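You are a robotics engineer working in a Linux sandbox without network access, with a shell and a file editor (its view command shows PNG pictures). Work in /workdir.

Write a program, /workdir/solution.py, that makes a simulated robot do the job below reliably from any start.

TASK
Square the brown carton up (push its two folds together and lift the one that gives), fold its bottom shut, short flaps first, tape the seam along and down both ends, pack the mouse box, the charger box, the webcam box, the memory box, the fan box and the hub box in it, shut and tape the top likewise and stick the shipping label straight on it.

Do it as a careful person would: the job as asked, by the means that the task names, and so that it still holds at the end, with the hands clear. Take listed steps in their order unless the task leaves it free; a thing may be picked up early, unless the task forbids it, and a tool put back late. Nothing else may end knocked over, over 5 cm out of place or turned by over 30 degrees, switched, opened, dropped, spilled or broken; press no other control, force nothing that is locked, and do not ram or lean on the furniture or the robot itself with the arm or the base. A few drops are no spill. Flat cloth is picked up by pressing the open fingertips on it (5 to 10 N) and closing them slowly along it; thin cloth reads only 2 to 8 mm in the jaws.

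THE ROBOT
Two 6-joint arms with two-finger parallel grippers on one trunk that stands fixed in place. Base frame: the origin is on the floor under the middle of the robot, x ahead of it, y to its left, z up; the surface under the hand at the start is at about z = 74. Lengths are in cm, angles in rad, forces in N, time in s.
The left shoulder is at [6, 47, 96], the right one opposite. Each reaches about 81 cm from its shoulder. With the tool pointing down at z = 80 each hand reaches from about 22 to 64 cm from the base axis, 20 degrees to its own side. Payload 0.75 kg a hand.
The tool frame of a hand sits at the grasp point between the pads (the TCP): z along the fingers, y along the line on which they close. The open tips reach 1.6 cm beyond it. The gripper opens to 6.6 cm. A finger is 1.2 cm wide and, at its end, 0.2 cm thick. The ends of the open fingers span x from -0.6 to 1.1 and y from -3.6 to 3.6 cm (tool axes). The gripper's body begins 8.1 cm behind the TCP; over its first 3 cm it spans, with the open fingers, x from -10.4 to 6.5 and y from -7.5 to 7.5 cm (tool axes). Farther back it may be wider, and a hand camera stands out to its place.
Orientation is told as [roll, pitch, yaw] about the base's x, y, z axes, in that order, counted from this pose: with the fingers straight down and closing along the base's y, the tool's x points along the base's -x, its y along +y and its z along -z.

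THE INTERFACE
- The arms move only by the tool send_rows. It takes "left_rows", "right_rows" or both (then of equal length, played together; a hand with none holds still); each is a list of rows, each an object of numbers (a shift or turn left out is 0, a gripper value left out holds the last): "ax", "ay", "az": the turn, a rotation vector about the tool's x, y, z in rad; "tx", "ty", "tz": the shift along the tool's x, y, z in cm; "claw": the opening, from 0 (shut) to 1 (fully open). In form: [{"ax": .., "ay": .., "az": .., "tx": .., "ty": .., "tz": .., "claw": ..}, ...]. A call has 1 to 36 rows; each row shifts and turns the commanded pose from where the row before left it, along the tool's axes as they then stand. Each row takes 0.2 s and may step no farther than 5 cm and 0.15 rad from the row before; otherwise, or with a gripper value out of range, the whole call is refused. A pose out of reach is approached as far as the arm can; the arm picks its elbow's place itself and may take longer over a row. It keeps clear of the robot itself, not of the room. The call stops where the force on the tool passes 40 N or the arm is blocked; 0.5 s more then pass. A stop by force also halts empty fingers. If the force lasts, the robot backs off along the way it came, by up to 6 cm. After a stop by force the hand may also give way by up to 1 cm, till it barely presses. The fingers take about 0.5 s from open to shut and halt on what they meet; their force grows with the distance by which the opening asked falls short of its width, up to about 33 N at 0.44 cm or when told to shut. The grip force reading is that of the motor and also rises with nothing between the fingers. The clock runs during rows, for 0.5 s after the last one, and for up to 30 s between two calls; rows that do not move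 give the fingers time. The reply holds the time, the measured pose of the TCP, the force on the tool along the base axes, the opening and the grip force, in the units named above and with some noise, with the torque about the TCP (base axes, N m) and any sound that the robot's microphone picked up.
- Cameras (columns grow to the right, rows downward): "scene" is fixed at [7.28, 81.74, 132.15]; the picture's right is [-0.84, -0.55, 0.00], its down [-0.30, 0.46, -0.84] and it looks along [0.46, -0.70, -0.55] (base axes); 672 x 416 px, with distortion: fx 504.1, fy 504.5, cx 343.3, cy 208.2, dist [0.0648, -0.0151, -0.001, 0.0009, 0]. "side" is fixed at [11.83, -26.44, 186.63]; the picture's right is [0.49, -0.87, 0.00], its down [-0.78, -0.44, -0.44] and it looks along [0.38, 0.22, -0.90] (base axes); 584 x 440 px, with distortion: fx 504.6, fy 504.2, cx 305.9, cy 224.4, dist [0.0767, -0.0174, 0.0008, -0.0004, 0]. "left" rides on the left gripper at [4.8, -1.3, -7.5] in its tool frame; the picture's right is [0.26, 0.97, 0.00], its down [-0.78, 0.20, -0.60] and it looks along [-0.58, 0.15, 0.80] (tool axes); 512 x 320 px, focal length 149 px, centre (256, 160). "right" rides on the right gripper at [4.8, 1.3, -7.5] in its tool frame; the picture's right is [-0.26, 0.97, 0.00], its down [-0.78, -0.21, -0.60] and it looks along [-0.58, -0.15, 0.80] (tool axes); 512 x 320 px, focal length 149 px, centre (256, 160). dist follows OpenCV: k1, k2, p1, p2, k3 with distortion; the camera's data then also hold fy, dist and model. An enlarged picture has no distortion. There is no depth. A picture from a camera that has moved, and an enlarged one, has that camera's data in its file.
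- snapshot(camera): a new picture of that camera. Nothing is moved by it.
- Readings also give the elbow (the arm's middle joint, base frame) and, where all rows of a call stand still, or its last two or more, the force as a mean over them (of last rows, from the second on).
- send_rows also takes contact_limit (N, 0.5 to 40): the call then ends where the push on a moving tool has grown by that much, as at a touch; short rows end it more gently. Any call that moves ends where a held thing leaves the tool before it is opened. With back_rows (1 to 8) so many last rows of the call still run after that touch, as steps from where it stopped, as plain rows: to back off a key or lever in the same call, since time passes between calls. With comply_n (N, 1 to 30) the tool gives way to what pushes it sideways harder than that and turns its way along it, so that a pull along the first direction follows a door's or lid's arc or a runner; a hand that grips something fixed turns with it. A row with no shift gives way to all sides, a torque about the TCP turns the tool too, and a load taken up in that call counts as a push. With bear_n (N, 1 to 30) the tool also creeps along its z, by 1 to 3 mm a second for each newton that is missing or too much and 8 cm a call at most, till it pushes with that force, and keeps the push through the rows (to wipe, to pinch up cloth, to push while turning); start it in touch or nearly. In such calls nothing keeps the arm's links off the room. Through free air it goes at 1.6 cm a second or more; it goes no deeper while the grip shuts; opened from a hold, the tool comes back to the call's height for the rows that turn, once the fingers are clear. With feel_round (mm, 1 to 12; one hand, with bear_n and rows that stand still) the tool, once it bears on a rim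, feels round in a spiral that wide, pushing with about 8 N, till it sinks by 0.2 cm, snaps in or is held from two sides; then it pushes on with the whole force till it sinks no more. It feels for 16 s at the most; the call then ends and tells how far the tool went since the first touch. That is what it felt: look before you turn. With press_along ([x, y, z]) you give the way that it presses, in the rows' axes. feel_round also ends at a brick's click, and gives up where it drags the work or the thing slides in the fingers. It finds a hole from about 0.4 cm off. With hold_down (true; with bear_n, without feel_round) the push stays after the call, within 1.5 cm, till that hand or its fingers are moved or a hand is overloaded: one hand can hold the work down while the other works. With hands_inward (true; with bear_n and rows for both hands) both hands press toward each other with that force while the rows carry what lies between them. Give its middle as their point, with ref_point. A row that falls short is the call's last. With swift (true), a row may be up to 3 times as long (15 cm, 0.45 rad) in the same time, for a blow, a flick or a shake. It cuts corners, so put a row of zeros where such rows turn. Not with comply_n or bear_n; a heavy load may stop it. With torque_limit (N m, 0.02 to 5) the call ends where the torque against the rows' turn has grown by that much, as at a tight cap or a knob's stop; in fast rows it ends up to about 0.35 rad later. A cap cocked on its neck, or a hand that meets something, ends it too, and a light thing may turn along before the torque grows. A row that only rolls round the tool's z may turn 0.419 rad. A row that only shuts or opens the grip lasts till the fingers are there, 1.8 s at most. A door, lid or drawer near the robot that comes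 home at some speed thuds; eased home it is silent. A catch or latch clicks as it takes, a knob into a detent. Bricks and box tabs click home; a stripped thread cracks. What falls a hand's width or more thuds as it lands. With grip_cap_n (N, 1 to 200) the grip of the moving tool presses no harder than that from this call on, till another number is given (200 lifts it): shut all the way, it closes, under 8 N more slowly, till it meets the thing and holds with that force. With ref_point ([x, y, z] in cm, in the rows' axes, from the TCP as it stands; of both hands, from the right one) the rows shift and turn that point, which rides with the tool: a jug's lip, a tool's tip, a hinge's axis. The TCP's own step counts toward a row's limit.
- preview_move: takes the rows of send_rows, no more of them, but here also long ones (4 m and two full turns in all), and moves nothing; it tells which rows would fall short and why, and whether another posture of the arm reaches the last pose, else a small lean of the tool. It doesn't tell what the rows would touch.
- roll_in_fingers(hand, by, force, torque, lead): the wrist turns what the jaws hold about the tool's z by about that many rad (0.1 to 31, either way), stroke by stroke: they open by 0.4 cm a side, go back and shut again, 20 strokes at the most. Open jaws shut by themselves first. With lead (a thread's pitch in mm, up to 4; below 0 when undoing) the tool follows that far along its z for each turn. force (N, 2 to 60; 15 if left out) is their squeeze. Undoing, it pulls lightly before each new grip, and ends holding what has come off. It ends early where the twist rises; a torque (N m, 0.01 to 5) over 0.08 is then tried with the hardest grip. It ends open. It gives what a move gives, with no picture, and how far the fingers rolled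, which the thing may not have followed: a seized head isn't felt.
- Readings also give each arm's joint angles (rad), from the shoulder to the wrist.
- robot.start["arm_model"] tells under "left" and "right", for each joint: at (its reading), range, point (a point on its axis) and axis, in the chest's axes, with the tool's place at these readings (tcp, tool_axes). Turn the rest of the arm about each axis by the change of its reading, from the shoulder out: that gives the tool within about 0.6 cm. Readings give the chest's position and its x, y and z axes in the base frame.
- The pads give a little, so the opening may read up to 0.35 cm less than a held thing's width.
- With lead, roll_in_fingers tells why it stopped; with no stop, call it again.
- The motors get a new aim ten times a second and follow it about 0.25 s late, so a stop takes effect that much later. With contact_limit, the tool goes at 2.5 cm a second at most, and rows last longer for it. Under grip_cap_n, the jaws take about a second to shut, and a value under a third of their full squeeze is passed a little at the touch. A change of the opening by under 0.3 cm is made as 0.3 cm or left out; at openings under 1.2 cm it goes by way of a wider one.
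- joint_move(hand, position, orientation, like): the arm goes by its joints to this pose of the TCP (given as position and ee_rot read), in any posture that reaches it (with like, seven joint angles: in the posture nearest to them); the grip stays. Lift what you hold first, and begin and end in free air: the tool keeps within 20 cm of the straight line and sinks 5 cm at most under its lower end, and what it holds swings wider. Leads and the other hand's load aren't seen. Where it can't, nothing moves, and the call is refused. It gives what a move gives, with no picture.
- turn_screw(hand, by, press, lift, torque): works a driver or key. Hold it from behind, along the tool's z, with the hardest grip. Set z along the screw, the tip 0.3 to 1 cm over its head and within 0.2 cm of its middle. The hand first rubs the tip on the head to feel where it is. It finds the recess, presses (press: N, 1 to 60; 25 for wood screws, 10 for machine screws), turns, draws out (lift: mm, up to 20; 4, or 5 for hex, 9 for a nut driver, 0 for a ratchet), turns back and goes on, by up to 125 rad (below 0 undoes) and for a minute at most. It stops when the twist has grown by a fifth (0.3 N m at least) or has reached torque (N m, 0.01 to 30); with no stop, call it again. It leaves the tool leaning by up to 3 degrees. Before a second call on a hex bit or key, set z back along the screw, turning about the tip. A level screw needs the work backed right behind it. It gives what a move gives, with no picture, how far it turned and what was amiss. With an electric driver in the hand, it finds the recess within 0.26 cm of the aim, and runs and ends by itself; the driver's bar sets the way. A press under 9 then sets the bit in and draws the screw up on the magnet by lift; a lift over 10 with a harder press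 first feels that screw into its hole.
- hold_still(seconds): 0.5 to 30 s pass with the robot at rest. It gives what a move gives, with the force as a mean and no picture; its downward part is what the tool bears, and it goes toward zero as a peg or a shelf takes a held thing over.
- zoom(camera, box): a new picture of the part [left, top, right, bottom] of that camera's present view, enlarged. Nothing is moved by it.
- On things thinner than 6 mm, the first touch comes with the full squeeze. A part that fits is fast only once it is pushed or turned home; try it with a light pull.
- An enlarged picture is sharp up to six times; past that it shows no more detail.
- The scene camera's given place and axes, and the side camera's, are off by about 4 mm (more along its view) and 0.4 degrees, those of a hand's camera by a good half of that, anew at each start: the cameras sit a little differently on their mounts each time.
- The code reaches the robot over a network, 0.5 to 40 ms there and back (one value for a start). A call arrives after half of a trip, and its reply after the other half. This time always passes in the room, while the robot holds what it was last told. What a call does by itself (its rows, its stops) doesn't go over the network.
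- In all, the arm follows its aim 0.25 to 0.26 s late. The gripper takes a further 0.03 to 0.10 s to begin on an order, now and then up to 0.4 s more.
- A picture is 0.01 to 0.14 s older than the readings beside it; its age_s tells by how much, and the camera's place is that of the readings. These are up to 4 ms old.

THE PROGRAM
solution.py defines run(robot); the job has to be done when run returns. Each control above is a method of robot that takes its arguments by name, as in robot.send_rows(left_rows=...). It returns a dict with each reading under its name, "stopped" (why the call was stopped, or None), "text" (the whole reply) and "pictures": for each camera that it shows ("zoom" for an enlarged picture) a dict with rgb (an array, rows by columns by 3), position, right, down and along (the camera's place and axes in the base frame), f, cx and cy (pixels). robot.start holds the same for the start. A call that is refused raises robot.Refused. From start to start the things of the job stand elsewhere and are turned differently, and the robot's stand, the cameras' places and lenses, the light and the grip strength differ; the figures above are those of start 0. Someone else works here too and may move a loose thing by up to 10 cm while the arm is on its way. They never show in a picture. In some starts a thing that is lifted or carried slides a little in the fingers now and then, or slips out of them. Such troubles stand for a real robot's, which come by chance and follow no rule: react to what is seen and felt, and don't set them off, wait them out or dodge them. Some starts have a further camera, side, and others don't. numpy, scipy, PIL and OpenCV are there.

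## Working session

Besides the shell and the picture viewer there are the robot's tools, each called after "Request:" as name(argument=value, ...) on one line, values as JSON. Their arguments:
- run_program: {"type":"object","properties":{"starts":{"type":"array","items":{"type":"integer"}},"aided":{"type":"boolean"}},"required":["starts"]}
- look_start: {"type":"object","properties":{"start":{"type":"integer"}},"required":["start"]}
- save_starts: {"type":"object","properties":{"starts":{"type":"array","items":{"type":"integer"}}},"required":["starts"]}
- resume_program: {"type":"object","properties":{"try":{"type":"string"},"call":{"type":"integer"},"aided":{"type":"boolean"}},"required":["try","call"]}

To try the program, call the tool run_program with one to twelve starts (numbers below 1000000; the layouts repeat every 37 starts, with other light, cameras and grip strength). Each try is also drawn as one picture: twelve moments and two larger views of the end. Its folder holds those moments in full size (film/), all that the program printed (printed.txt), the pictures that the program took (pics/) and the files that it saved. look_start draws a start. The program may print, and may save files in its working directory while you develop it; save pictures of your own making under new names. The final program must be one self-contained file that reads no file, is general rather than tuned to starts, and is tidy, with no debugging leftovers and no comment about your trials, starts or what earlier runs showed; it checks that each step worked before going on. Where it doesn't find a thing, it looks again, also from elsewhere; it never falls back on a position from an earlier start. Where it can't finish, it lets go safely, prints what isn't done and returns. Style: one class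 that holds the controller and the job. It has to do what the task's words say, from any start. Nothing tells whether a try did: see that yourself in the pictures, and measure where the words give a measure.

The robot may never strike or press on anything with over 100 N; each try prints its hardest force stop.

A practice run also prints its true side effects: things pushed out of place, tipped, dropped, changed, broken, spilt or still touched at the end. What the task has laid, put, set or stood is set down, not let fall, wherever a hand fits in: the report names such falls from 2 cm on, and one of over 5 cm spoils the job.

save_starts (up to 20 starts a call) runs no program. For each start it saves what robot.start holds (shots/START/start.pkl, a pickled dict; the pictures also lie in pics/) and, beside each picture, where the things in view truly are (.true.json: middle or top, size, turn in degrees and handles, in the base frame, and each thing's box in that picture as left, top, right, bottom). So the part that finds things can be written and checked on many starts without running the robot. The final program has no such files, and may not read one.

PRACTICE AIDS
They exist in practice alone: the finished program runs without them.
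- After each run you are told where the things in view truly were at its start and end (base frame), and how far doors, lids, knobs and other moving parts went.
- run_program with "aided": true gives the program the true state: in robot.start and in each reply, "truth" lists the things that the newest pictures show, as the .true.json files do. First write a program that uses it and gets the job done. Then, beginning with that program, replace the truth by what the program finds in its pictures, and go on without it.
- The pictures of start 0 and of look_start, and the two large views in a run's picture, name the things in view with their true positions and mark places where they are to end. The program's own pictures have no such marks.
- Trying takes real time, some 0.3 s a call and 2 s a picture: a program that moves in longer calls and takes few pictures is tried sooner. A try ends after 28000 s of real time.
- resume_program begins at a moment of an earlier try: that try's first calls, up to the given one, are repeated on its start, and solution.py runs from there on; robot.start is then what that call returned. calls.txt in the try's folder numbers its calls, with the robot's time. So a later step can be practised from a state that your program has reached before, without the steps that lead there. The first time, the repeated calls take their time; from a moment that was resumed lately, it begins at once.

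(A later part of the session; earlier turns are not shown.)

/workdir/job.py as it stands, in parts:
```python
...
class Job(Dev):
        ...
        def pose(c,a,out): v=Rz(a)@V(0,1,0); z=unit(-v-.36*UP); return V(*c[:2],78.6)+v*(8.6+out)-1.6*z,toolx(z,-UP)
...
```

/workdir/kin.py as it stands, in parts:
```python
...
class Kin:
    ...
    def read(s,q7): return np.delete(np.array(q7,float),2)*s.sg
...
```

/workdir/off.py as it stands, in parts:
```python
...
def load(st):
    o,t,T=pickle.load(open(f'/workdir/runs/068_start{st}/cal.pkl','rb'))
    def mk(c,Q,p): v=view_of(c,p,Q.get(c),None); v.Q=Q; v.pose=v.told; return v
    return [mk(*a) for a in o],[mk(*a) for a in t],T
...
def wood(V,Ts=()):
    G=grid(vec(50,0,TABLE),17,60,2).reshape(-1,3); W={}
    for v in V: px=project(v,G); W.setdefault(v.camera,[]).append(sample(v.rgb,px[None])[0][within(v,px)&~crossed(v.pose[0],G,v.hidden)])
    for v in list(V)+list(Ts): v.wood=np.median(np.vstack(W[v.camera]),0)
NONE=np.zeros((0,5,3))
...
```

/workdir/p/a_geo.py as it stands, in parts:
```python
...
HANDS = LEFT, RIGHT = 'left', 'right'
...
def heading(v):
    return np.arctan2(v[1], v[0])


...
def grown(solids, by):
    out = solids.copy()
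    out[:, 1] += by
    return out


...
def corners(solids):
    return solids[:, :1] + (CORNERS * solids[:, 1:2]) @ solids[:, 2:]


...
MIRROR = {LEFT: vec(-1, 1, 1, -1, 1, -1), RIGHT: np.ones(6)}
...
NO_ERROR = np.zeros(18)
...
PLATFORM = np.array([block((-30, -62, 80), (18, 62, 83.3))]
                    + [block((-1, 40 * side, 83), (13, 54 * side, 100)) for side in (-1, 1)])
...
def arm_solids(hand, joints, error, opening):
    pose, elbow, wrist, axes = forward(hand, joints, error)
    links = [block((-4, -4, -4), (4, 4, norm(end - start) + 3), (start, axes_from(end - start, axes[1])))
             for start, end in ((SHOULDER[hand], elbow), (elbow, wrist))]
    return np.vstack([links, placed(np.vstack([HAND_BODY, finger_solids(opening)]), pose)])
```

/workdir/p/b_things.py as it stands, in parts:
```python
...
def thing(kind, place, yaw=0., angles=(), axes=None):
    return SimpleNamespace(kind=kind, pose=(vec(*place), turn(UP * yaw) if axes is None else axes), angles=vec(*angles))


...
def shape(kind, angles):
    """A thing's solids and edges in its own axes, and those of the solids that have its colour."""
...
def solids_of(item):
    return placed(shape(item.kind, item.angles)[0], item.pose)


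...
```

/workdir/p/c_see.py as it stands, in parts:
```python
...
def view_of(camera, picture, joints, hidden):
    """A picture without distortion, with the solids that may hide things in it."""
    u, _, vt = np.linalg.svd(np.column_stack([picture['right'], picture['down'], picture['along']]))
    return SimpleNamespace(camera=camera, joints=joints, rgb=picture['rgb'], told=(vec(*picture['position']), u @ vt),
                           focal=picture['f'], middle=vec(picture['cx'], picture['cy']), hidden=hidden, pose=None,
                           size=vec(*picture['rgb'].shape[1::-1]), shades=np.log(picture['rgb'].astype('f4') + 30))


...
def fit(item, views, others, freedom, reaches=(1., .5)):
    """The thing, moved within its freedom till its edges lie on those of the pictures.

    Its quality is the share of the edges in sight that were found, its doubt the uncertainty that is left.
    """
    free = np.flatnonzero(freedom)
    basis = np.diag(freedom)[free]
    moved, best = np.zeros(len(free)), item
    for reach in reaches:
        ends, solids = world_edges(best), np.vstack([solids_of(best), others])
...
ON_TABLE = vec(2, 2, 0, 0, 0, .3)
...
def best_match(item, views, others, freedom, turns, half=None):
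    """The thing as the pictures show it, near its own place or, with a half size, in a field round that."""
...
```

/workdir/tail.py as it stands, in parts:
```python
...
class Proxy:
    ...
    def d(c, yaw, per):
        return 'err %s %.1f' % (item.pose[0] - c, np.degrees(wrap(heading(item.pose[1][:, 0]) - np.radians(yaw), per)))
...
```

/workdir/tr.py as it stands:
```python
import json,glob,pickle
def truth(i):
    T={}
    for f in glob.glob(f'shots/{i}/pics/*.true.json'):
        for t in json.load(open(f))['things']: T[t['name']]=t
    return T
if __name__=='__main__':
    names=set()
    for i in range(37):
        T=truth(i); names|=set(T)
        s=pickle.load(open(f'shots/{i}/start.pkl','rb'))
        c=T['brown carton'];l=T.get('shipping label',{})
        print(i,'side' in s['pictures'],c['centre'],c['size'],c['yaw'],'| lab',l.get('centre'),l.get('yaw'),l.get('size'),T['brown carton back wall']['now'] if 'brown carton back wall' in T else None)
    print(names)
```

View /workdir/runs/083_start8/film.png

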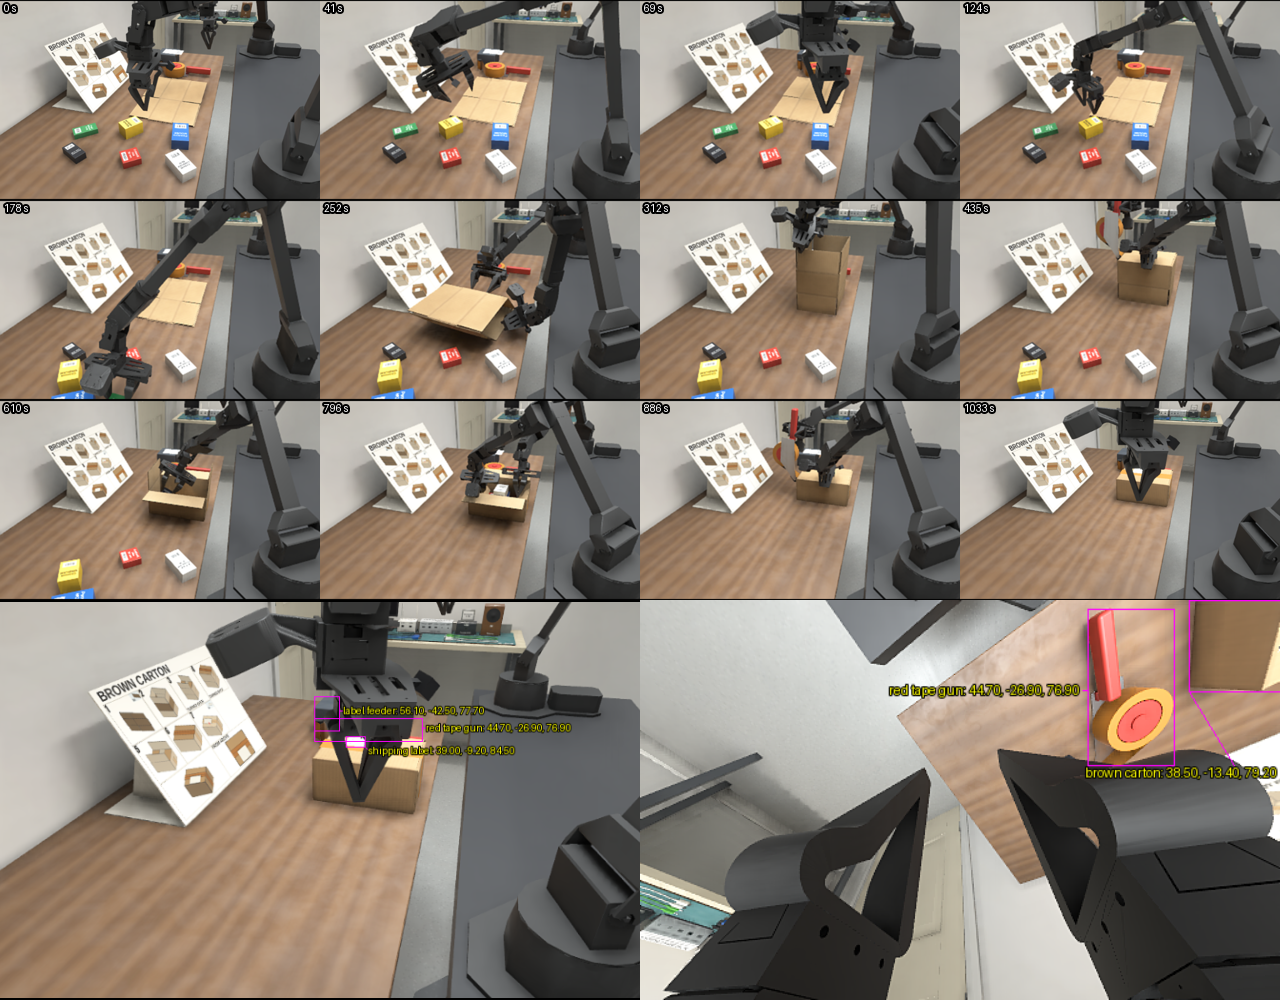

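```bash
cd /workdir && python3 - <<'EOF'
import cv2,numpy as np
fs=['runs/083_start0/f0124_hub.jpg','runs/083_start5/f0107_hub.jpg','runs/083_start2/f0208_carton.jpg','runs/083_start8/f0176_carton.jpg']
ims=[cv2.imread(f) for f in fs]
W=1300
ims=[cv2.resize(i,(int(i.shape[1]*min(1,W/i.shape[1])*.85),int(i.shape[0]*min(1,W/i.shape[1])*.85))) for i in ims]
W=max(i.shape[1] for i in ims)
cv2.imwrite('v/m.png',np.vstack([np.pad(i,((0,2),(0,W-i.shape[1]),(0,0))) for i in ims]))
EOF
grep -E "spot|STEP|ERROR" runs/083_start2/log.txt | sed -n 10,40p | cut -c1-190
```

```text
   52 spot hub hub [62.08 15.73 75.2 ] yaw -81.3 q0.94 c0.91 moved 13.6 | err [0.28 0.33 0.  ] 0.7 tilt 0 | survey:1133
STEP 1 set the boxes aside call 52 t 102 real 95
   56 spot webcam webcam [49.56 29.88 76.3 ] yaw 58.7 q1.00 c0.67 moved 0.0 | err [0.16 0.38 0.  ] 0.7 tilt 0 | hover:1097 take_box:1219 move_box:1262
   71 spot webcam webcam [55.13 54.03 76.3 ] yaw 59.7 q1.00 c0.76 moved 0.1 | err [0.13 0.33 0.  ] 0.7 tilt 0 | set_box_down:1254 move_box:1263 make_room:1271
   75 spot mouse mouse [36.66 30.76 75.9 ] yaw -90.6 q1.00 c0.80 moved 0.0 | err [0.26 0.26 0.  ] 0.4 tilt 0 | hover:1097 take_box:1219 move_box:1262
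   88 spot mouse mouse [46.2  60.01 75.9 ] yaw 0.6 q1.00 c0.84 moved 0.2 | err [0.1  0.31 0.  ] 0.6 tilt 0 | set_box_down:1254 move_box:1263 make_room:1271
   92 spot hub hub [62.   15.75 75.2 ] yaw -81.4 q1.00 c0.87 moved 0.0 | err [0.2  0.35 0.  ] 0.6 tilt 0 | hover:1097 take_box:1219 move_box:1262
   108 spot hub hub [35.81 58.11 75.2 ] yaw 121.7 q0.89 c0.56 moved 0.5 | err [ 0.41 -0.19  0.  ] 2.7 tilt 0 | set_box_down:1254 move_box:1263 make_room:1271
   112 spot memory memory [69.74 39.6  75.  ] yaw -62.2 q1.00 c0.80 moved 0.0 | err [0.14 0.4  0.  ] -0.2 tilt 0 | hover:1097 take_box:1219 move_box:1262
ERROR 1 115 RuntimeError('the memory box is not in the fingers') ['make_room:1271', 'move_box:1262', 'take_box:1231']
   123 spot carton lying [42.31 12.91 74.  ] yaw -89.1 [88.  0.  0. -1.  0.] q0.80 c0.70 moved 0.1 | err [ 0.31  0.31 -0.2 ] -0.1 frt=0 leb=0 let=0 lew=2 | recover:1788 recover:1912 <genexpr
   125 spot gun gun [ 45.69 -20.38  76.9 ] yaw -5.8 q0.96 c0.76 moved 0.1 |  | recover:1788 recover:1912 <genexpr>:1803
   127 spot feeder feeder [ 57.71 -41.22  81.5 ] yaw 16.4 q0.89 c0.67 moved 0.0 | err [0.41 0.28 0.  ] 0.4 | recover:1788 recover:1912 <genexpr>:1803
   129 spot mouse mouse [46.21 60.   75.9 ] yaw 0.4 q1.00 c0.77 moved 0.0 | err [0.11 0.3  0.  ] 0.4 tilt 0 | recover:1788 recover:1912 <genexpr>:1803
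   131 spot webcam webcam [55.14 54.   76.3 ] yaw 59.4 q1.00 c0.69 moved 0.0 | err [0.14 0.3  0.  ] 0.4 tilt 0 | recover:1788 recover:1912 <genexpr>:1803
   135 spot memory memory [65.74 48.94 75.  ] yaw -35.7 q1.00 c0.77 moved 10.2 | err [0.14 0.34 0.  ] 0.3 tilt 0 | recover:1788 recover:1912 <genexpr>:1803
   137 spot fan fan [56.17 42.96 75.2 ] yaw 54.4 q0.92 c0.80 moved 0.1 | err [0.07 0.26 0.  ] -0.6 tilt 0 | recover:1788 recover:1912 <genexpr>:1803
   139 spot charger charger [42.   40.65 75.7 ] yaw 9.8 q1.00 c0.66 moved 0.0 | err [0.2  0.25 0.  ] -0.2 tilt 0 | recover:1788 recover:1912 <genexpr>:1803
   141 spot hub hub [35.54 58.57 75.2 ] yaw 118.9 q1.00 c0.76 moved 0.5 | err [0.14 0.27 0.  ] -0.1 tilt 0 | recover:1788 recover:1912 <genexpr>:1803
STEP 1 set the boxes aside call 141 t 210 real 168
   145 spot memory memory [65.73 48.93 75.  ] yaw -36.1 q1.00 c0.75 moved 0.0 | err [0.13 0.33 0.  ] -0.1 tilt 0 | hover:1097 take_box:1219 move_box:1262
   160 spot memory memory [43.13 51.2  75.  ] yaw -0.1 q1.00 c0.74 moved 0.2 | err [0.13 0.3  0.  ] -0.1 tilt 0 | set_box_down:1254 move_box:1263 make_room:1271
STEP 2 square the carton up call 160 t 230 real 178
   166 spot carton lying [42.28 12.89 74.  ] yaw -89.2 [88.  0.  0. -1.  0.] q0.73 c0.60 moved 0.0 | err [ 0.28  0.29 -0.2 ] -0.2 bat=0 baw=178 frb=0 frt=0 leb=0 let=0 lew=2 | hover:1097 dra
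   174 spot carton lying [44.73 17.78 74.  ] yaw -100.0 [88.  0.  0. -1.  0.] q0.75 c0.62 moved 0.8 | err [ 0.23  0.28 -0.2 ] 0.0 bab=0 baw=178 frb=0 frt=0 leb=0 let=0 lew=2 rib=0 | drag_car
   180 spot carton lying [44.79 17.79 74.  ] yaw -99.6 [88.  0.  0. -1.  0.] q0.71 c0.46 moved 0.1 | err [ 0.29  0.29 -0.2 ] 0.4 bab=0 bat=0 baw=178 frt=0 leb=0 let=0 lew=2 rib=0 rit=0 riw=2
   194 spot carton lying [45.1  18.92 74.  ] yaw -99.8 [56.  0.  0. -1.  0.] q0.78 c0.57 moved 1.2 | err [ 0.3   0.32 -0.2 ] 0.2 bab=0 bat=0 baw=147 frb=0 frt=0 leb=0 let=0 lew=33 rib=0 rit=
   198 spot carton lying [45.1  18.94 74.  ] yaw -99.8 [56.  0.  0. -1.  0.] q0.81 c0.64 moved 0.0 | err [ 0.3   0.34 -0.2 ] 0.2 bab=0 bat=0 baw=147 frb=0 leb=0 lew=33 rib=0 rit=0 riw=33 | h
   261 spot carton lying [45.68 19.83 74.  ] yaw -98.2 [-1.  0.  0. -1.  0.] q0.83 c0.66 moved 1.1 | err [ 0.28  0.33 -0.2 ] -0.2 bab=2 bat=0 baw=89 leb=1 let=0 lew=91 rib=0 rit=0 riw=91 | s
ERROR 2 261 RuntimeError('a pose is out of reach') ['square_up:1396', 'move:940']
   269 spot carton lying [45.7 19.8 74. ] yaw -98.2 [-1.  0.  0.  1.  0.] q0.85 c0.69 moved 0.0 | err [ 0.3  0.3 -0.2] -0.2 bab=2 baw=89 leb=1 let=0 lew=91 | recover:1788 recover:1912 <genex
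```

View /workdir/v/m.png

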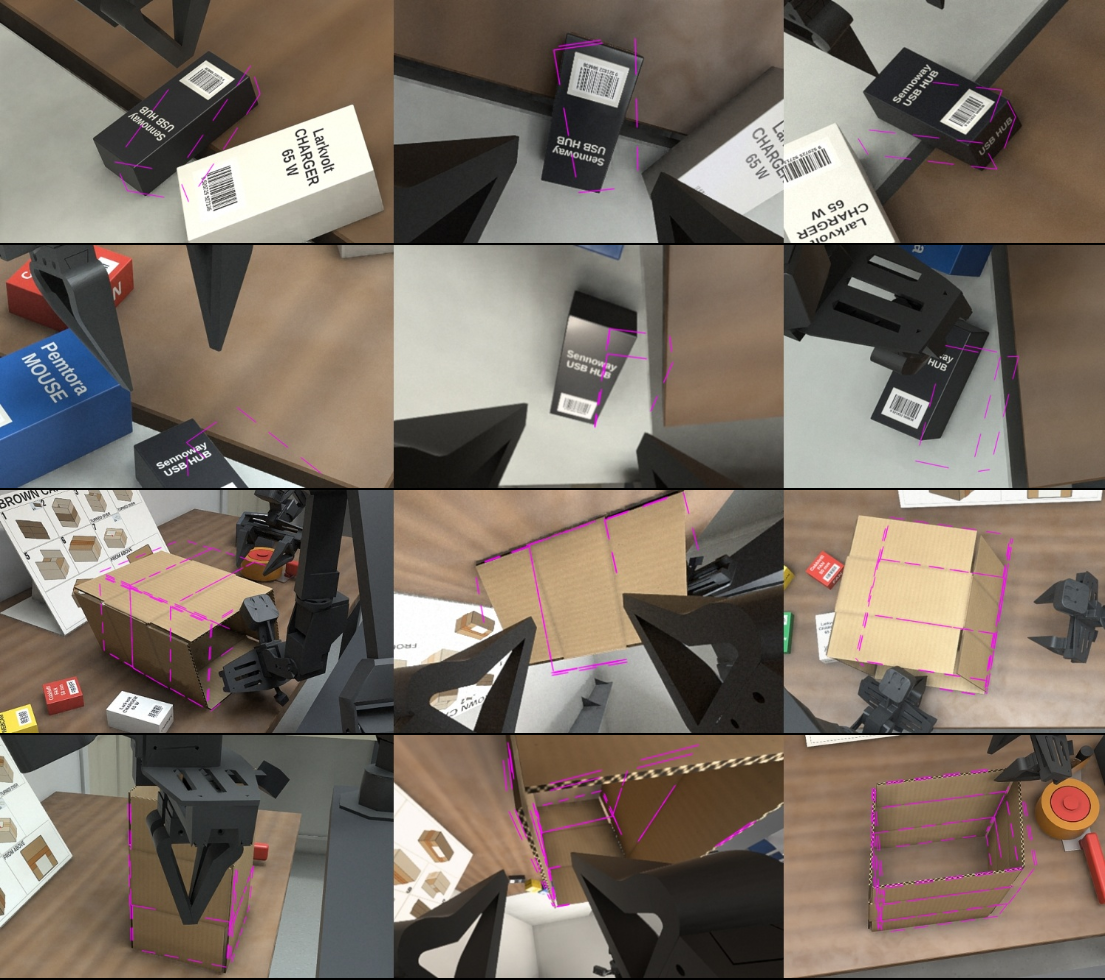

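```bash
cd /workdir && ls runs/083_start0/film | tr '\n' ' '; ls runs/083_start0/pics | head -5;  python3 - <<'EOF'
import cv2,numpy as np
fs=['shots/0/pics/%s'%f for f in sorted(__import__('os').listdir('shots/0/pics')) if f.endswith('png')]
print(fs)
ims=[]
for s in (0,5,3):
    import glob
    row=[cv2.imread(glob.glob('shots/%d/pics/*%s.png'%(s,c))[0]) for c in ('scene','side')]
    ims.append(np.hstack([cv2.resize(i,(int(i.shape[1]*330/i.shape[0]),330)) for i in row]))
cv2.imwrite('v/m.png',np.vstack([i[:,:960] for i in ims]))
EOF
```

```text
00_0s.png 01_23s.png 02_41s.png 03_70s.png 04_88s.png 05_126s.png 06_154s.png 07_182s.png 08_220s.png 09_273s.png 10_325s.png 11_378s.png 000_left.json
000_left.png
000_right.json
000_right.png
000_scene.json
['shots/0/pics/000_left.png', 'shots/0/pics/000_right.png', 'shots/0/pics/000_scene.png', 'shots/0/pics/000_side.png']
```

View /workdir/v/m.png

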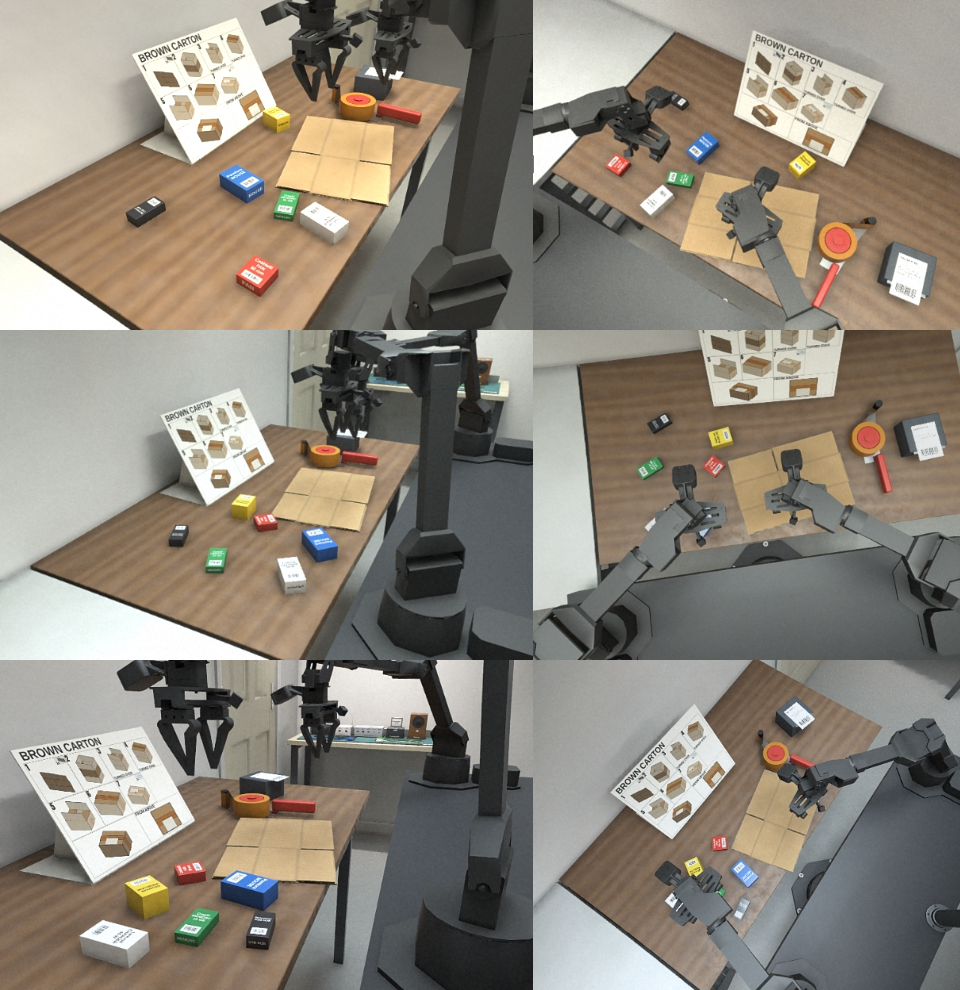

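```bash
cd /workdir && cat > /tmp/o.py <<'EOF'
import cv2,numpy as np,pickle,sys
out=[]
for s in range(37):
    P=pickle.load(open('shots/%d/start.pkl'%s,'rb'))['pictures']
    xs=np.arange(100,10,-.7); ys=np.arange(100,25,-.7)
    X,Y=np.meshgrid(xs,ys,indexing='ij'); pts=np.dstack([X,Y,0*X+74])
    im=np.zeros(X.shape+(3,),'u1')
    for c in ('scene','side'):
        p=P[c]; R=np.array([p['right'],p['down'],p['along']]); L=(pts-p['position'])@R.T
        u=L[...,:2]/np.maximum(L[...,2:],1e-3); r2=(u**2).sum(-1,keepdims=True); d=p.get('dist',[0,0]); u=u*(1+d[0]*r2+d[1]*r2**2)*p['f']+[p['cx'],p['cy']]
        u[(r2[...,0]>1)|(L[...,2]<1)]=-9
        j=cv2.remap(p['rgb'][...,::-1].copy(),u.astype('f4'),None,cv2.INTER_LINEAR); m=(im.sum(-1)==0); im[m]=j[m]
    for y in (50,60,70): cv2.line(im,(int((100-y)/.7),0),(int((100-y)/.7),128),(0,0,255),1)
    cv2.line(im,(0,100),(107,100),(255,0,0),1)
    cv2.putText(im,str(s),(2,14),0,.5,(0,255,0),2); out.append(np.pad(im,((0,2),(0,2),(0,0))))
out+= [0*out[0]]*3
cv2.imwrite('v/m.png',np.vstack([np.hstack(out[i:i+10]) for i in range(0,40,10)]))
EOF
python3 /tmp/o.py
```

```text
(no output)
```

View /workdir/v/m.png

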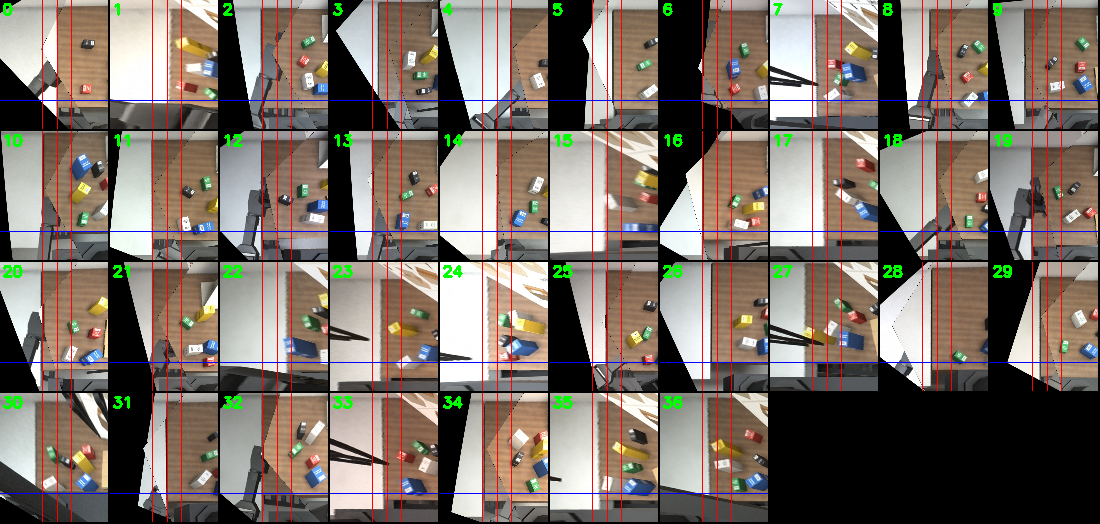

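Request:
save_starts(starts=[43,46,63,80,83,100])

```text
shots/43: start.pkl, pics/000_scene.true.json, pics/000_right.true.json, pics/000_left.true.json, pics/000_side.true.json
shots/46: start.pkl, pics/000_scene.true.json, pics/000_right.true.json, pics/000_left.true.json, pics/000_side.true.json
shots/63: start.pkl, pics/000_scene.true.json, pics/000_right.true.json, pics/000_left.true.json, pics/000_side.true.json
shots/80: start.pkl, pics/000_scene.true.json, pics/000_right.true.json, pics/000_left.true.json, pics/000_side.true.json
shots/83: start.pkl, pics/000_scene.true.json, pics/000_right.true.json, pics/000_left.true.json, pics/000_side.true.json
shots/100: start.pkl, pics/000_scene.true.json, pics/000_right.true.json, pics/000_left.true.json, pics/000_side.true.json
```

```bash
cd /workdir && cat dry2.py; cat dryall; cat px; cat lays.py | head -40
```

```text
"""ideal robot, known things: reach and clearance of the whole job. python3 dry2.py [layouts]"""
import glob,pickle,sys,time,traceback
exec(''.join(open(f).read() for f in sorted(glob.glob('/workdir/p/[a-z]_*.py'))))
np.set_printoptions(precision=2,suppress=True,linewidth=170)
LAY=pickle.load(open('st/layouts.pkl','rb'))
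class Fake:
    class Refused(Exception): pass
    def __init__(s,n): s.start=pickle.load(open(f'/workdir/shots/{n}/start.pkl','rb')); s.n=0; s.rows=0; s.w={h:6.6 for h in HANDS}
    def rep(s):
        s.n+=1; r=dict(s.start)
        for h in HANDS: r[h+'_joint angles']=np.insert(s.p.arm[h].wish*MIRROR[h],2,0); r[h+'_width']=s.w[h]
        return r
    def send_rows(s,**kw):
        for h in HANDS:
            rows=kw.get(h+'_rows')
            if rows and 'claw' in rows[0]:
                s.w[h]=rows[0]['claw']*6.6
                if s.w[h]==0:
                    f=sys._getframe(4); n=f.f_code.co_name
                    if n=='take_box': L=f.f_locals; s.w[h]=BOXES[L['name']][np.abs(L['grasp'][1][:2,1]).argmax()]-.1
                    if n=='pinch': s.w[h]=.23
                    if n=='take_gun': s.w[h]=1.9
        s.rows+=len(rows or kw['left_rows']); return s.rep()
    def __getattr__(s,k): return lambda **kw: s.rep()
class Dry(Packer):
    def survey(s): s.park(*HANDS); s.things=s.lay; s.lay_out_work()
    def find(s,name,*a): s.robot.n+=2; return s.things[name]
    def gauge(s,*a): pass
    def check_packed(s,*a): pass
    def check_tape(s,*a): pass
    def check_label(s,*a): pass
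    def play(s,paths,opening=None):
        f=sys._getframe(1)
        while f.f_code.co_name in('move','move_gun','roll','settle','grip','release','travel','approach','park','hover','carry_tube'): f=f.f_back
        where=f.f_code.co_name
        for i in range(0,max(map(len,paths.values())),2):
            Q={h:paths[h][i] if h in paths else s.arm[h].wish for h in HANDS}
            for h in paths:
                a=s.arm[h]; pose,el,wr,_=forward(h,Q[h]); w=s.width(h); o=RIGHT if h==LEFT else LEFT
                P=hand_points(pose,w); body=P[len(P)-len(BODY_POINTS):]
                G={n:gap_between(P,solids_of(t)) for n,t in s.things.items() if n!=a.held and n!='carton' and not(where=='take_box' and n==f.f_locals['name']) and not(n=='gun' and 'gun' in where) and not(n=='feeder' and 'label' in where) and not (n in BOXES and n==f.f_locals.get('name'))}
                G['table']=body[:,2].min()-74; G['plat']=min(gap_between(P,PLATFORM),gap_between(np.linspace(el,wr,7),PLATFORM[:1])-4); G['arm']=gap_between(P,arm_solids(o,Q[o],NO_ERROR,s.width(o)))
                if a.held=='gun':
                    gp=lattice(placed(shape('gun',())[0],compose(pose,a.grasp)),3); G['gun-feeder']=gap_between(gp,solids_of(s.things['feeder'])); G['gun-arm']=gap_between(gp,arm_solids(o,Q[o],NO_ERROR,0))
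                    if where!='tape_seam': G['gun-carton']=gap_between(np.vstack([gp,P]),solids_of(s.things['carton']))
                    G['torque']=132-1.53*norm((wr-SHOULDER[h])[:2])-.85*norm((pose[0]-SHOULDER[h])[:2])+1
                if where in('pack','take_box','set_box_down','stick_label','take_gun'): G['carton']=gap_between(body,solids_of(s.things['carton']))
                G['q5']=abs(Q[h][4])*5 if sys._getframe(1).f_code.co_name=='move' else 9
                for k,g in G.items():
                    key=(where,h[0],k)
                    if g<min(.5,s.worst.get(key,(9,))[0]): s.worst[key]=g,f.f_lineno
        super().play(paths,opening)
for n in [int(a) for a in sys.argv[1:]] or range(37):
    r=Fake(n); p=r.p=Dry(r); p.lay=LAY[n]; p.worst={}; t=time.time()
    g=p.lay['gun']; k=0
    try: p.work(); end='ok'
    except Exception as e: end='FAIL %s @ %s'%(e,[f'{x.name}:{x.line[:50]}' for x in traceback.extract_tb(e.__traceback__)[2:4]] if not isinstance(e,RuntimeError) else [f'{x.name}:{x.lineno}' for x in traceback.extract_tb(e.__traceback__)[2:]])
    print(n,end,'y0 %.0f'%p.flat_place[0][1],'calls',r.n,'rows',r.rows,'%.0fs'%(time.time()-t),' '.join('%s/%s/%s:%.1f@%d'%(*k,*v) for k,v in p.worst.items()),flush=True)
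#!/bin/bash
(python3 dry2.py $(seq 0 2 36) > /tmp/a.txt &  python3 dry2.py $(seq 1 2 36) > /tmp/b.txt; wait); sort -n /tmp/a.txt /tmp/b.txt | sed -E 's/calls [0-9]+ rows [0-9]+ [0-9]+s//' | grep -vE '^[0-9]+ ok y0 [0-9]+ *$' | cut -c1-250
#!/bin/bash
cd /workdir; f=$1; shift; PYTHONPATH=$PYTHONPATH:/workdir python3 x/$f.py "$@"
from off import *
from tr import truth
def layout(i):
    T=truth(str(i))
    for j in (1000,2001,3002,4003,5004,6005,7006,8007,9008,10009,511000,612001,713002,814003,915004,16005,17006,18007,19008,20009):
        if j%37==i: T={**truth(str(j)),**T}
    for f in glob.glob(f'runs/068_start{i}/cal.pkl'): T={**pickle.load(open(f,'rb'))[2],**T}
    miss=[n for n in [b+' box' for b in BOXES]+['red tape gun','shipping label','brown carton inside','brown carton left wall'] if n not in T]
    for b in BOXES: T.setdefault(b+' box',dict(centre=[30,60,75],yaw=0,size=[2,1]))
    T.setdefault('shipping label',dict(centre=[55,-55,81.5],yaw=-90)); T.setdefault('red tape gun',dict(centre=[44,-35,76.9],yaw=0))
    I=true_things(T)
    return I,miss
def top(I,S=3.2,extra=()):
    im=np.full((int(66*S),int(140*S),3),255,'u1'); f=lambda p:np.c_[(70-p[:,1])*S,(82-p[:,0])*S].astype('i4')
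    col=dict(hub=(0,0,0),fan=(0,0,255),memory=(0,160,0),webcam=(0,200,230),mouse=(255,0,0),charger=(150,150,150),gun=(0,100,255),feeder=(90,40,90),carton=(90,150,200))
    for x in range(20,81,10): cv2.line(im,*map(tuple,f(np.array([[x,-70],[x,70]])).tolist()),(225,225,225))
    for y in range(-60,61,20): cv2.line(im,*map(tuple,f(np.array([[16,y],[82,y]])).tolist()),(225,225,225) if y else (150,150,150))
    for n,i in list(I.items())+list(extra):
        for c in corners(solids_of(i)): cv2.polylines(im,[cv2.convexHull(f(c))],True,col.get(n,(255,0,255)),1)
    return im
if __name__=='__main__':
    L={}; ims=[]
    for i in range(37):
        I,m=layout(i); L[i]=I; im=top(I); cv2.putText(im,str(i),(3,16),0,.6,(0,0,0),2); ims.append(im)
        if m: print(i,m)
    pickle.dump(L,open('st/layouts.pkl','wb')); sheet(ims,4)
```

```bash
cd /workdir && sed -i 's/19008,20009):/19008,20009,43,46,63,80,83,100):/' lays.py && python3 lays.py; cat off.py | head -50; python3 - <<'EOF'
exec(open('/workdir/off.py').read())
L=pickle.load(open('st/layouts.pkl','rb'))
for i in sorted(L,key=lambda i:-L[i]['gun'].pose[0][1])[:14]:
    g=L[i]['gun']; print(i,g.pose[0][:2],'%.0f'%np.degrees(heading(g.pose[1][:,0])),'edge %.1f'%corners(solids_of(g))[...,1].max(),'carton',L[i]['carton'].pose[0][:2],'feeder',L[i]['feeder'].pose[0][:2])
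EOF
```

```text
5 ['red tape gun']
8 ['red tape gun']
9 ['red tape gun']
10 ['red tape gun']
12 ['red tape gun']
13 ['red tape gun']
14 ['red tape gun']
16 ['red tape gun']
17 ['red tape gun']
18 ['red tape gun']
20 ['red tape gun']
21 ['red tape gun']
22 ['red tape gun']
24 ['red tape gun']
25 ['red tape gun']
26 ['red tape gun']
27 ['red tape gun']
28 ['red tape gun']
30 ['red tape gun']
31 ['red tape gun']
32 ['red tape gun']
35 ['red tape gun']
"""offline helpers: load parts, captured views"""
import pickle,sys,time,glob
exec(''.join(open(f).read() for f in sorted(glob.glob('/workdir/p/[abc]_*.py'))))
np.set_printoptions(precision=2,suppress=True,linewidth=170)
STARTS=[0,1,2,3,4,7,15,19,23,29,33,36]
def load(st):
    o,t,T=pickle.load(open(f'/workdir/runs/068_start{st}/cal.pkl','rb'))
    def mk(c,Q,p): v=view_of(c,p,Q.get(c),None); v.Q=Q; v.pose=v.told; return v
    return [mk(*a) for a in o],[mk(*a) for a in t],T
def hide(views,E):
    for v in views:
        v.pose=camera_pose(v,E[v.camera]); v.hidden=np.vstack([PLATFORM]+[grown(arm_solids(h,v.Q[h],E[h],6.6),.3) for h in HANDS])
def true_things(T):
    out={}
    for n in BOXES:
        t=T[n+' box']; out[n]=thing(n,t['centre'],np.radians(t['yaw']+90*(t['size'][1]>t['size'][0])))
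    if 'red tape gun' in T: t=T['red tape gun']; out['gun']=thing('gun',t['centre'],np.radians(t['yaw']))
    t=T['shipping label']; out['feeder']=thing('feeder',t['centre'],np.radians(t['yaw']+90))
    y=np.radians(T['brown carton inside']['yaw']); c=vec(*T['brown carton left wall']['centre'])+3*mix(AHEAD,ACROSS,y)
    out['carton']=thing('lying',at_height(T.get('brown carton',{'centre':c})['centre'],74),y,(np.radians(88),0,0,0,0))
    return out
def draw(v,items,w=None,hidden=False):
    im=v.rgb[...,::-1].copy()
    if hidden: im[shadow(v,v.hidden)]//=2
    for it in items:
        e=world_edges(it); m=edge_marks(v,e,solids_of(it),.5)
        if m:
            for a,b in project(v,e[m.index]): cv2.line(im,tuple((a*16).astype(int).tolist()),tuple((b*16).astype(int).tolist()),(255,0,255),1,cv2.LINE_AA,4)
    return cv2.resize(im,(w,int(w*.7)),interpolation=cv2.INTER_AREA) if w else im
def sheet(ims,cols):
    while len(ims)%cols: ims.append(ims[0]*0)
    cv2.imwrite('/workdir/v/m.png',np.vstack([np.hstack(ims[i:i+cols]) for i in range(0,len(ims),cols)]))
def wood(V,Ts=()):
    G=grid(vec(50,0,TABLE),17,60,2).reshape(-1,3); W={}
    for v in V: px=project(v,G); W.setdefault(v.camera,[]).append(sample(v.rgb,px[None])[0][within(v,px)&~crossed(v.pose[0],G,v.hidden)])
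    for v in list(V)+list(Ts): v.wood=np.median(np.vstack(W[v.camera]),0)
NONE=np.zeros((0,5,3))
def survey(V):
    I={}; oth=lambda:np.vstack([NONE]+[solids_of(i) for i in I.values()])
    I['carton']=best_match(thing('lying',(40,8,74),-np.pi/2,(np.radians(88),0,0,0,0)),V,oth(),np.r_[ON_TABLE,np.zeros(5)],np.radians(np.arange(-60,61,8)),(22,25))
    I['gun']=best_match(thing('gun',(44,-32,76.9)),V,oth(),ON_TABLE,ALL_ROUND,(20,28))
    I['feeder']=best_match(thing('feeder',(52,-46,81.5)),V,oth(),ON_TABLE,HALF_ROUND,(26,24))
    for n in ('mouse','webcam','memory','fan','charger','hub'): I[n]=best_match(thing(n,(50,22,74+BOXES[n][2]/2)),V,oth(),ON_TABLE,HALF_ROUND,(28,46))
    return I
def errs(I,T):
    s=''
    for n,t in true_things(T).items():
        i=I[n]; d=i.pose[0]-t.pose[0]; a=np.degrees(wrap(heading(i.pose[1][:,0])-heading(t.pose[1][:,0]),np.pi if n in BOXES else 2*np.pi))
        s+=' %s %.1f %.1f %.0f q%.0f c%.0f|'%(n[:3],d[0],d[1],a,100*i.quality,100*getattr(i,'colour',0))
    return s
2 [ 45.2 -20.8] -5 edge -15.0 carton [42.  12.6] feeder [ 57.3 -41.5]
19 [ 42.2 -20.9] -7 edge -15.2 carton [29.  15.2] feeder [ 43.7 -37.6]
6 [ 44.9 -22.5] 0 edge -16.4 carton [43. 13.] feeder [ 53.5 -37.5]
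11 [ 44.9 -22.5] 0 edge -16.4 carton [43. 13.] feeder [ 53.5 -37.5]
34 [ 44.9 -22.5] 0 edge -16.4 carton [43. 13.] feeder [ 53.5 -37.5]
29 [ 45.8 -24.9] -7 edge -19.2 carton [29.1  9.5] feeder [ 37.5 -44.7]
3 [ 56.8 -25.4] 6 edge -18.8 carton [42.5  5.9] feeder [ 61.4 -43.8]
23 [ 43.2 -25.6] 2 edge -19.4 carton [32.9  5. ] feeder [ 54.4 -45.6]
15 [ 46.6 -28.6] 2 edge -22.4 carton [45.8  3.8] feeder [ 55.5 -49.7]
1 [ 52.4 -31.1] 6 edge -24.5 carton [38.3  0.1] feeder [ 49.6 -48.4]
0 [ 44.  -31.2] -1 edge -25.2 carton [39.1  2.4] feeder [ 47.  -50.6]
7 [ 40.9 -31.2] 0 edge -25.1 carton [38.3 10.3] feeder [ 61.9 -39.9]
33 [ 44.9 -32.5] 0 edge -26.4 carton [43.  3.] feeder [ 53.5 -47.5]
5 [ 44. -35.] 0 edge -28.9 carton [41.7 -3.6] feeder [ 48.9 -55.9]
```

```bash
cd /workdir && cat gg.py | head -40; ls x; ls st
```

```text
import pickle,glob,os
from ortho import *
run=sorted(glob.glob('/workdir/runs/*'),key=os.path.getmtime)[-1]
g,o=pickle.load(open(run+'/gun.pkl','rb'))
c=np.array(g['centre']); ims=[]
for p,z in((o[0],79.6),(o[0],74.2)):
    p=dict(p); p['position']=p['position']-[c[0],c[1],0]; ims.append(ortho(p,z,-17,17,-9,9,19,2))
p=dict(o[1]); p['position']=p['position']-[c[0],c[1],0]; ims.append(ortho(p,79.6,8,17,-8,1,19*34/9,1)[:646])
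cv2.imwrite('v/m2.png',np.hstack([i[:646] for i in ims])[...,::-1])
c1.py
drag.py
e1.py
e2.py
e3.py
g0.py
g1.py
i1.py
insp.py
p1.py
tl.py
E0.pkl
E1.pkl
E15.pkl
E19.pkl
E2.pkl
E23.pkl
E29.pkl
E3.pkl
E33.pkl
E36.pkl
E4.pkl
E7.pkl
I0.pkl
I1.pkl
I15.pkl
I19.pkl
I2.pkl
I23.pkl
I29.pkl
I3.pkl
I33.pkl
I36.pkl
I4.pkl
I7.pkl
X11.pkl
X4.pkl
a.pkl
b.pkl
c.pkl
d.pkl
e.pkl
f.pkl
g0.pkl
g0b.pkl
g1.pkl
h0.pkl
l0.pkl
l1.pkl
l2.pkl
l3.pkl
l4.pkl
layouts.pkl
s0.pkl
s1.pkl
t0.pkl
t1.pkl
t2.pkl
t3.pkl
t4.pkl
t5.pkl
t6.pkl
u0.pkl
u1.pkl
u2.pkl
u2_061.pkl
u3.pkl
u3b.pkl
u3c.pkl
u4.pkl
u5.pkl
u6.pkl
u7.pkl
```

```bash
cd /workdir && cat > x/guns.py <<'EOF'
from off import *
import os
L=pickle.load(open('st/layouts.pkl','rb')); out=[]
for i in range(37):
    V=[]
    for d in [int(d) for d in os.listdir('shots') if int(d)%37==i]:
        S=pickle.load(open(f'shots/{d}/start.pkl','rb')); Q={h:np.delete(S[h+'_joint angles'],2)*MIRROR[h] for h in HANDS}
        for c in ('scene','side'):
            p=dict(S['pictures'][c]); K=np.array([[p['f'],0,p['cx']],[0,p['f'],p['cy']],[0,0,1]]); p['rgb']=cv2.undistort(p['rgb'],K,np.array(p.get('dist',[0]*5),float))
            v=view_of(c,p,None,np.vstack([PLATFORM]+[grown(arm_solids(h,Q[h],NO_ERROR,6.6),1) for h in HANDS])); v.pose=v.told; wood([v]); V.append(v)
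    m=best_match(thing('gun',(44,-32,76.9)),V,NONE,ON_TABLE,np.radians(np.arange(-12,13,4)),(20,28))
    known=abs(L[i]['gun'].pose[0][1]+35)>1e-6
    if not known: L[i]['gun']=thing('gun',m.pose[0],0,(),m.pose[1])
    g=L[i]['gun']; out.append((-corners(solids_of(g))[...,1].max(),'%d%s %s %.0f q%.2f c%.2f carton %s'%(i,'T' if known else '',g.pose[0][:2].round(1),np.degrees(heading(g.pose[1][:,0])),m.quality,m.colour,L[i]['carton'].pose[0][:2])))
for e,t in sorted(out)[:16]: print('%.1f'%-e,t)
pickle.dump(L,open('st/layouts.pkl','wb'))
EOF
./px guns; cp st/layouts.pkl st/layouts_ok.pkl
```

```text
-9.7 9 [ 52.1 -16. ] 2 q0.64 c0.59 carton [40.9 15.3]
-10.3 30 [ 43.6 -16.4] 1 q0.60 c0.69 carton [45.2 17.3]
-12.0 27 [ 53.  -18.7] 9 q0.64 c0.57 carton [48.12 15.37]
-14.6 12 [ 45.6 -20.4] -6 q0.72 c0.59 carton [42.7 14.2]
-14.7 20 [ 47.6 -21.5] 9 q0.68 c0.43 carton [44.6 18.7]
-15.0 2T [ 45.2 -20.8] -5 q0.84 c0.66 carton [42.  12.6]
-15.1 21 [ 49.6 -21.2] -0 q0.59 c0.58 carton [41.9 10.7]
-15.2 19T [ 42.2 -20.9] -7 q0.70 c0.55 carton [29.  15.2]
-15.3 10 [ 57.4 -21. ] -8 q0.79 c0.65 carton [41.1 10.6]
-15.9 16 [ 44.3 -22. ] 0 q0.86 c0.53 carton [43. 13.]
-16.0 32 [ 49.4 -22. ] -0 q0.84 c0.60 carton [48. 13.]
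-16.1 24 [ 50.3 -22.3] 1 q0.56 c0.53 carton [43.  11.5]
-16.2 13 [ 45.  -22.2] -3 q0.74 c0.74 carton [43. 13.]
-16.4 11T [ 44.9 -22.5] 0 q0.65 c0.67 carton [43. 13.]
-16.4 34T [ 44.9 -22.5] 0 q0.95 c0.56 carton [43. 13.]
-16.4 6T [ 44.9 -22.5] 0 q0.74 c0.54 carton [43. 13.]
```

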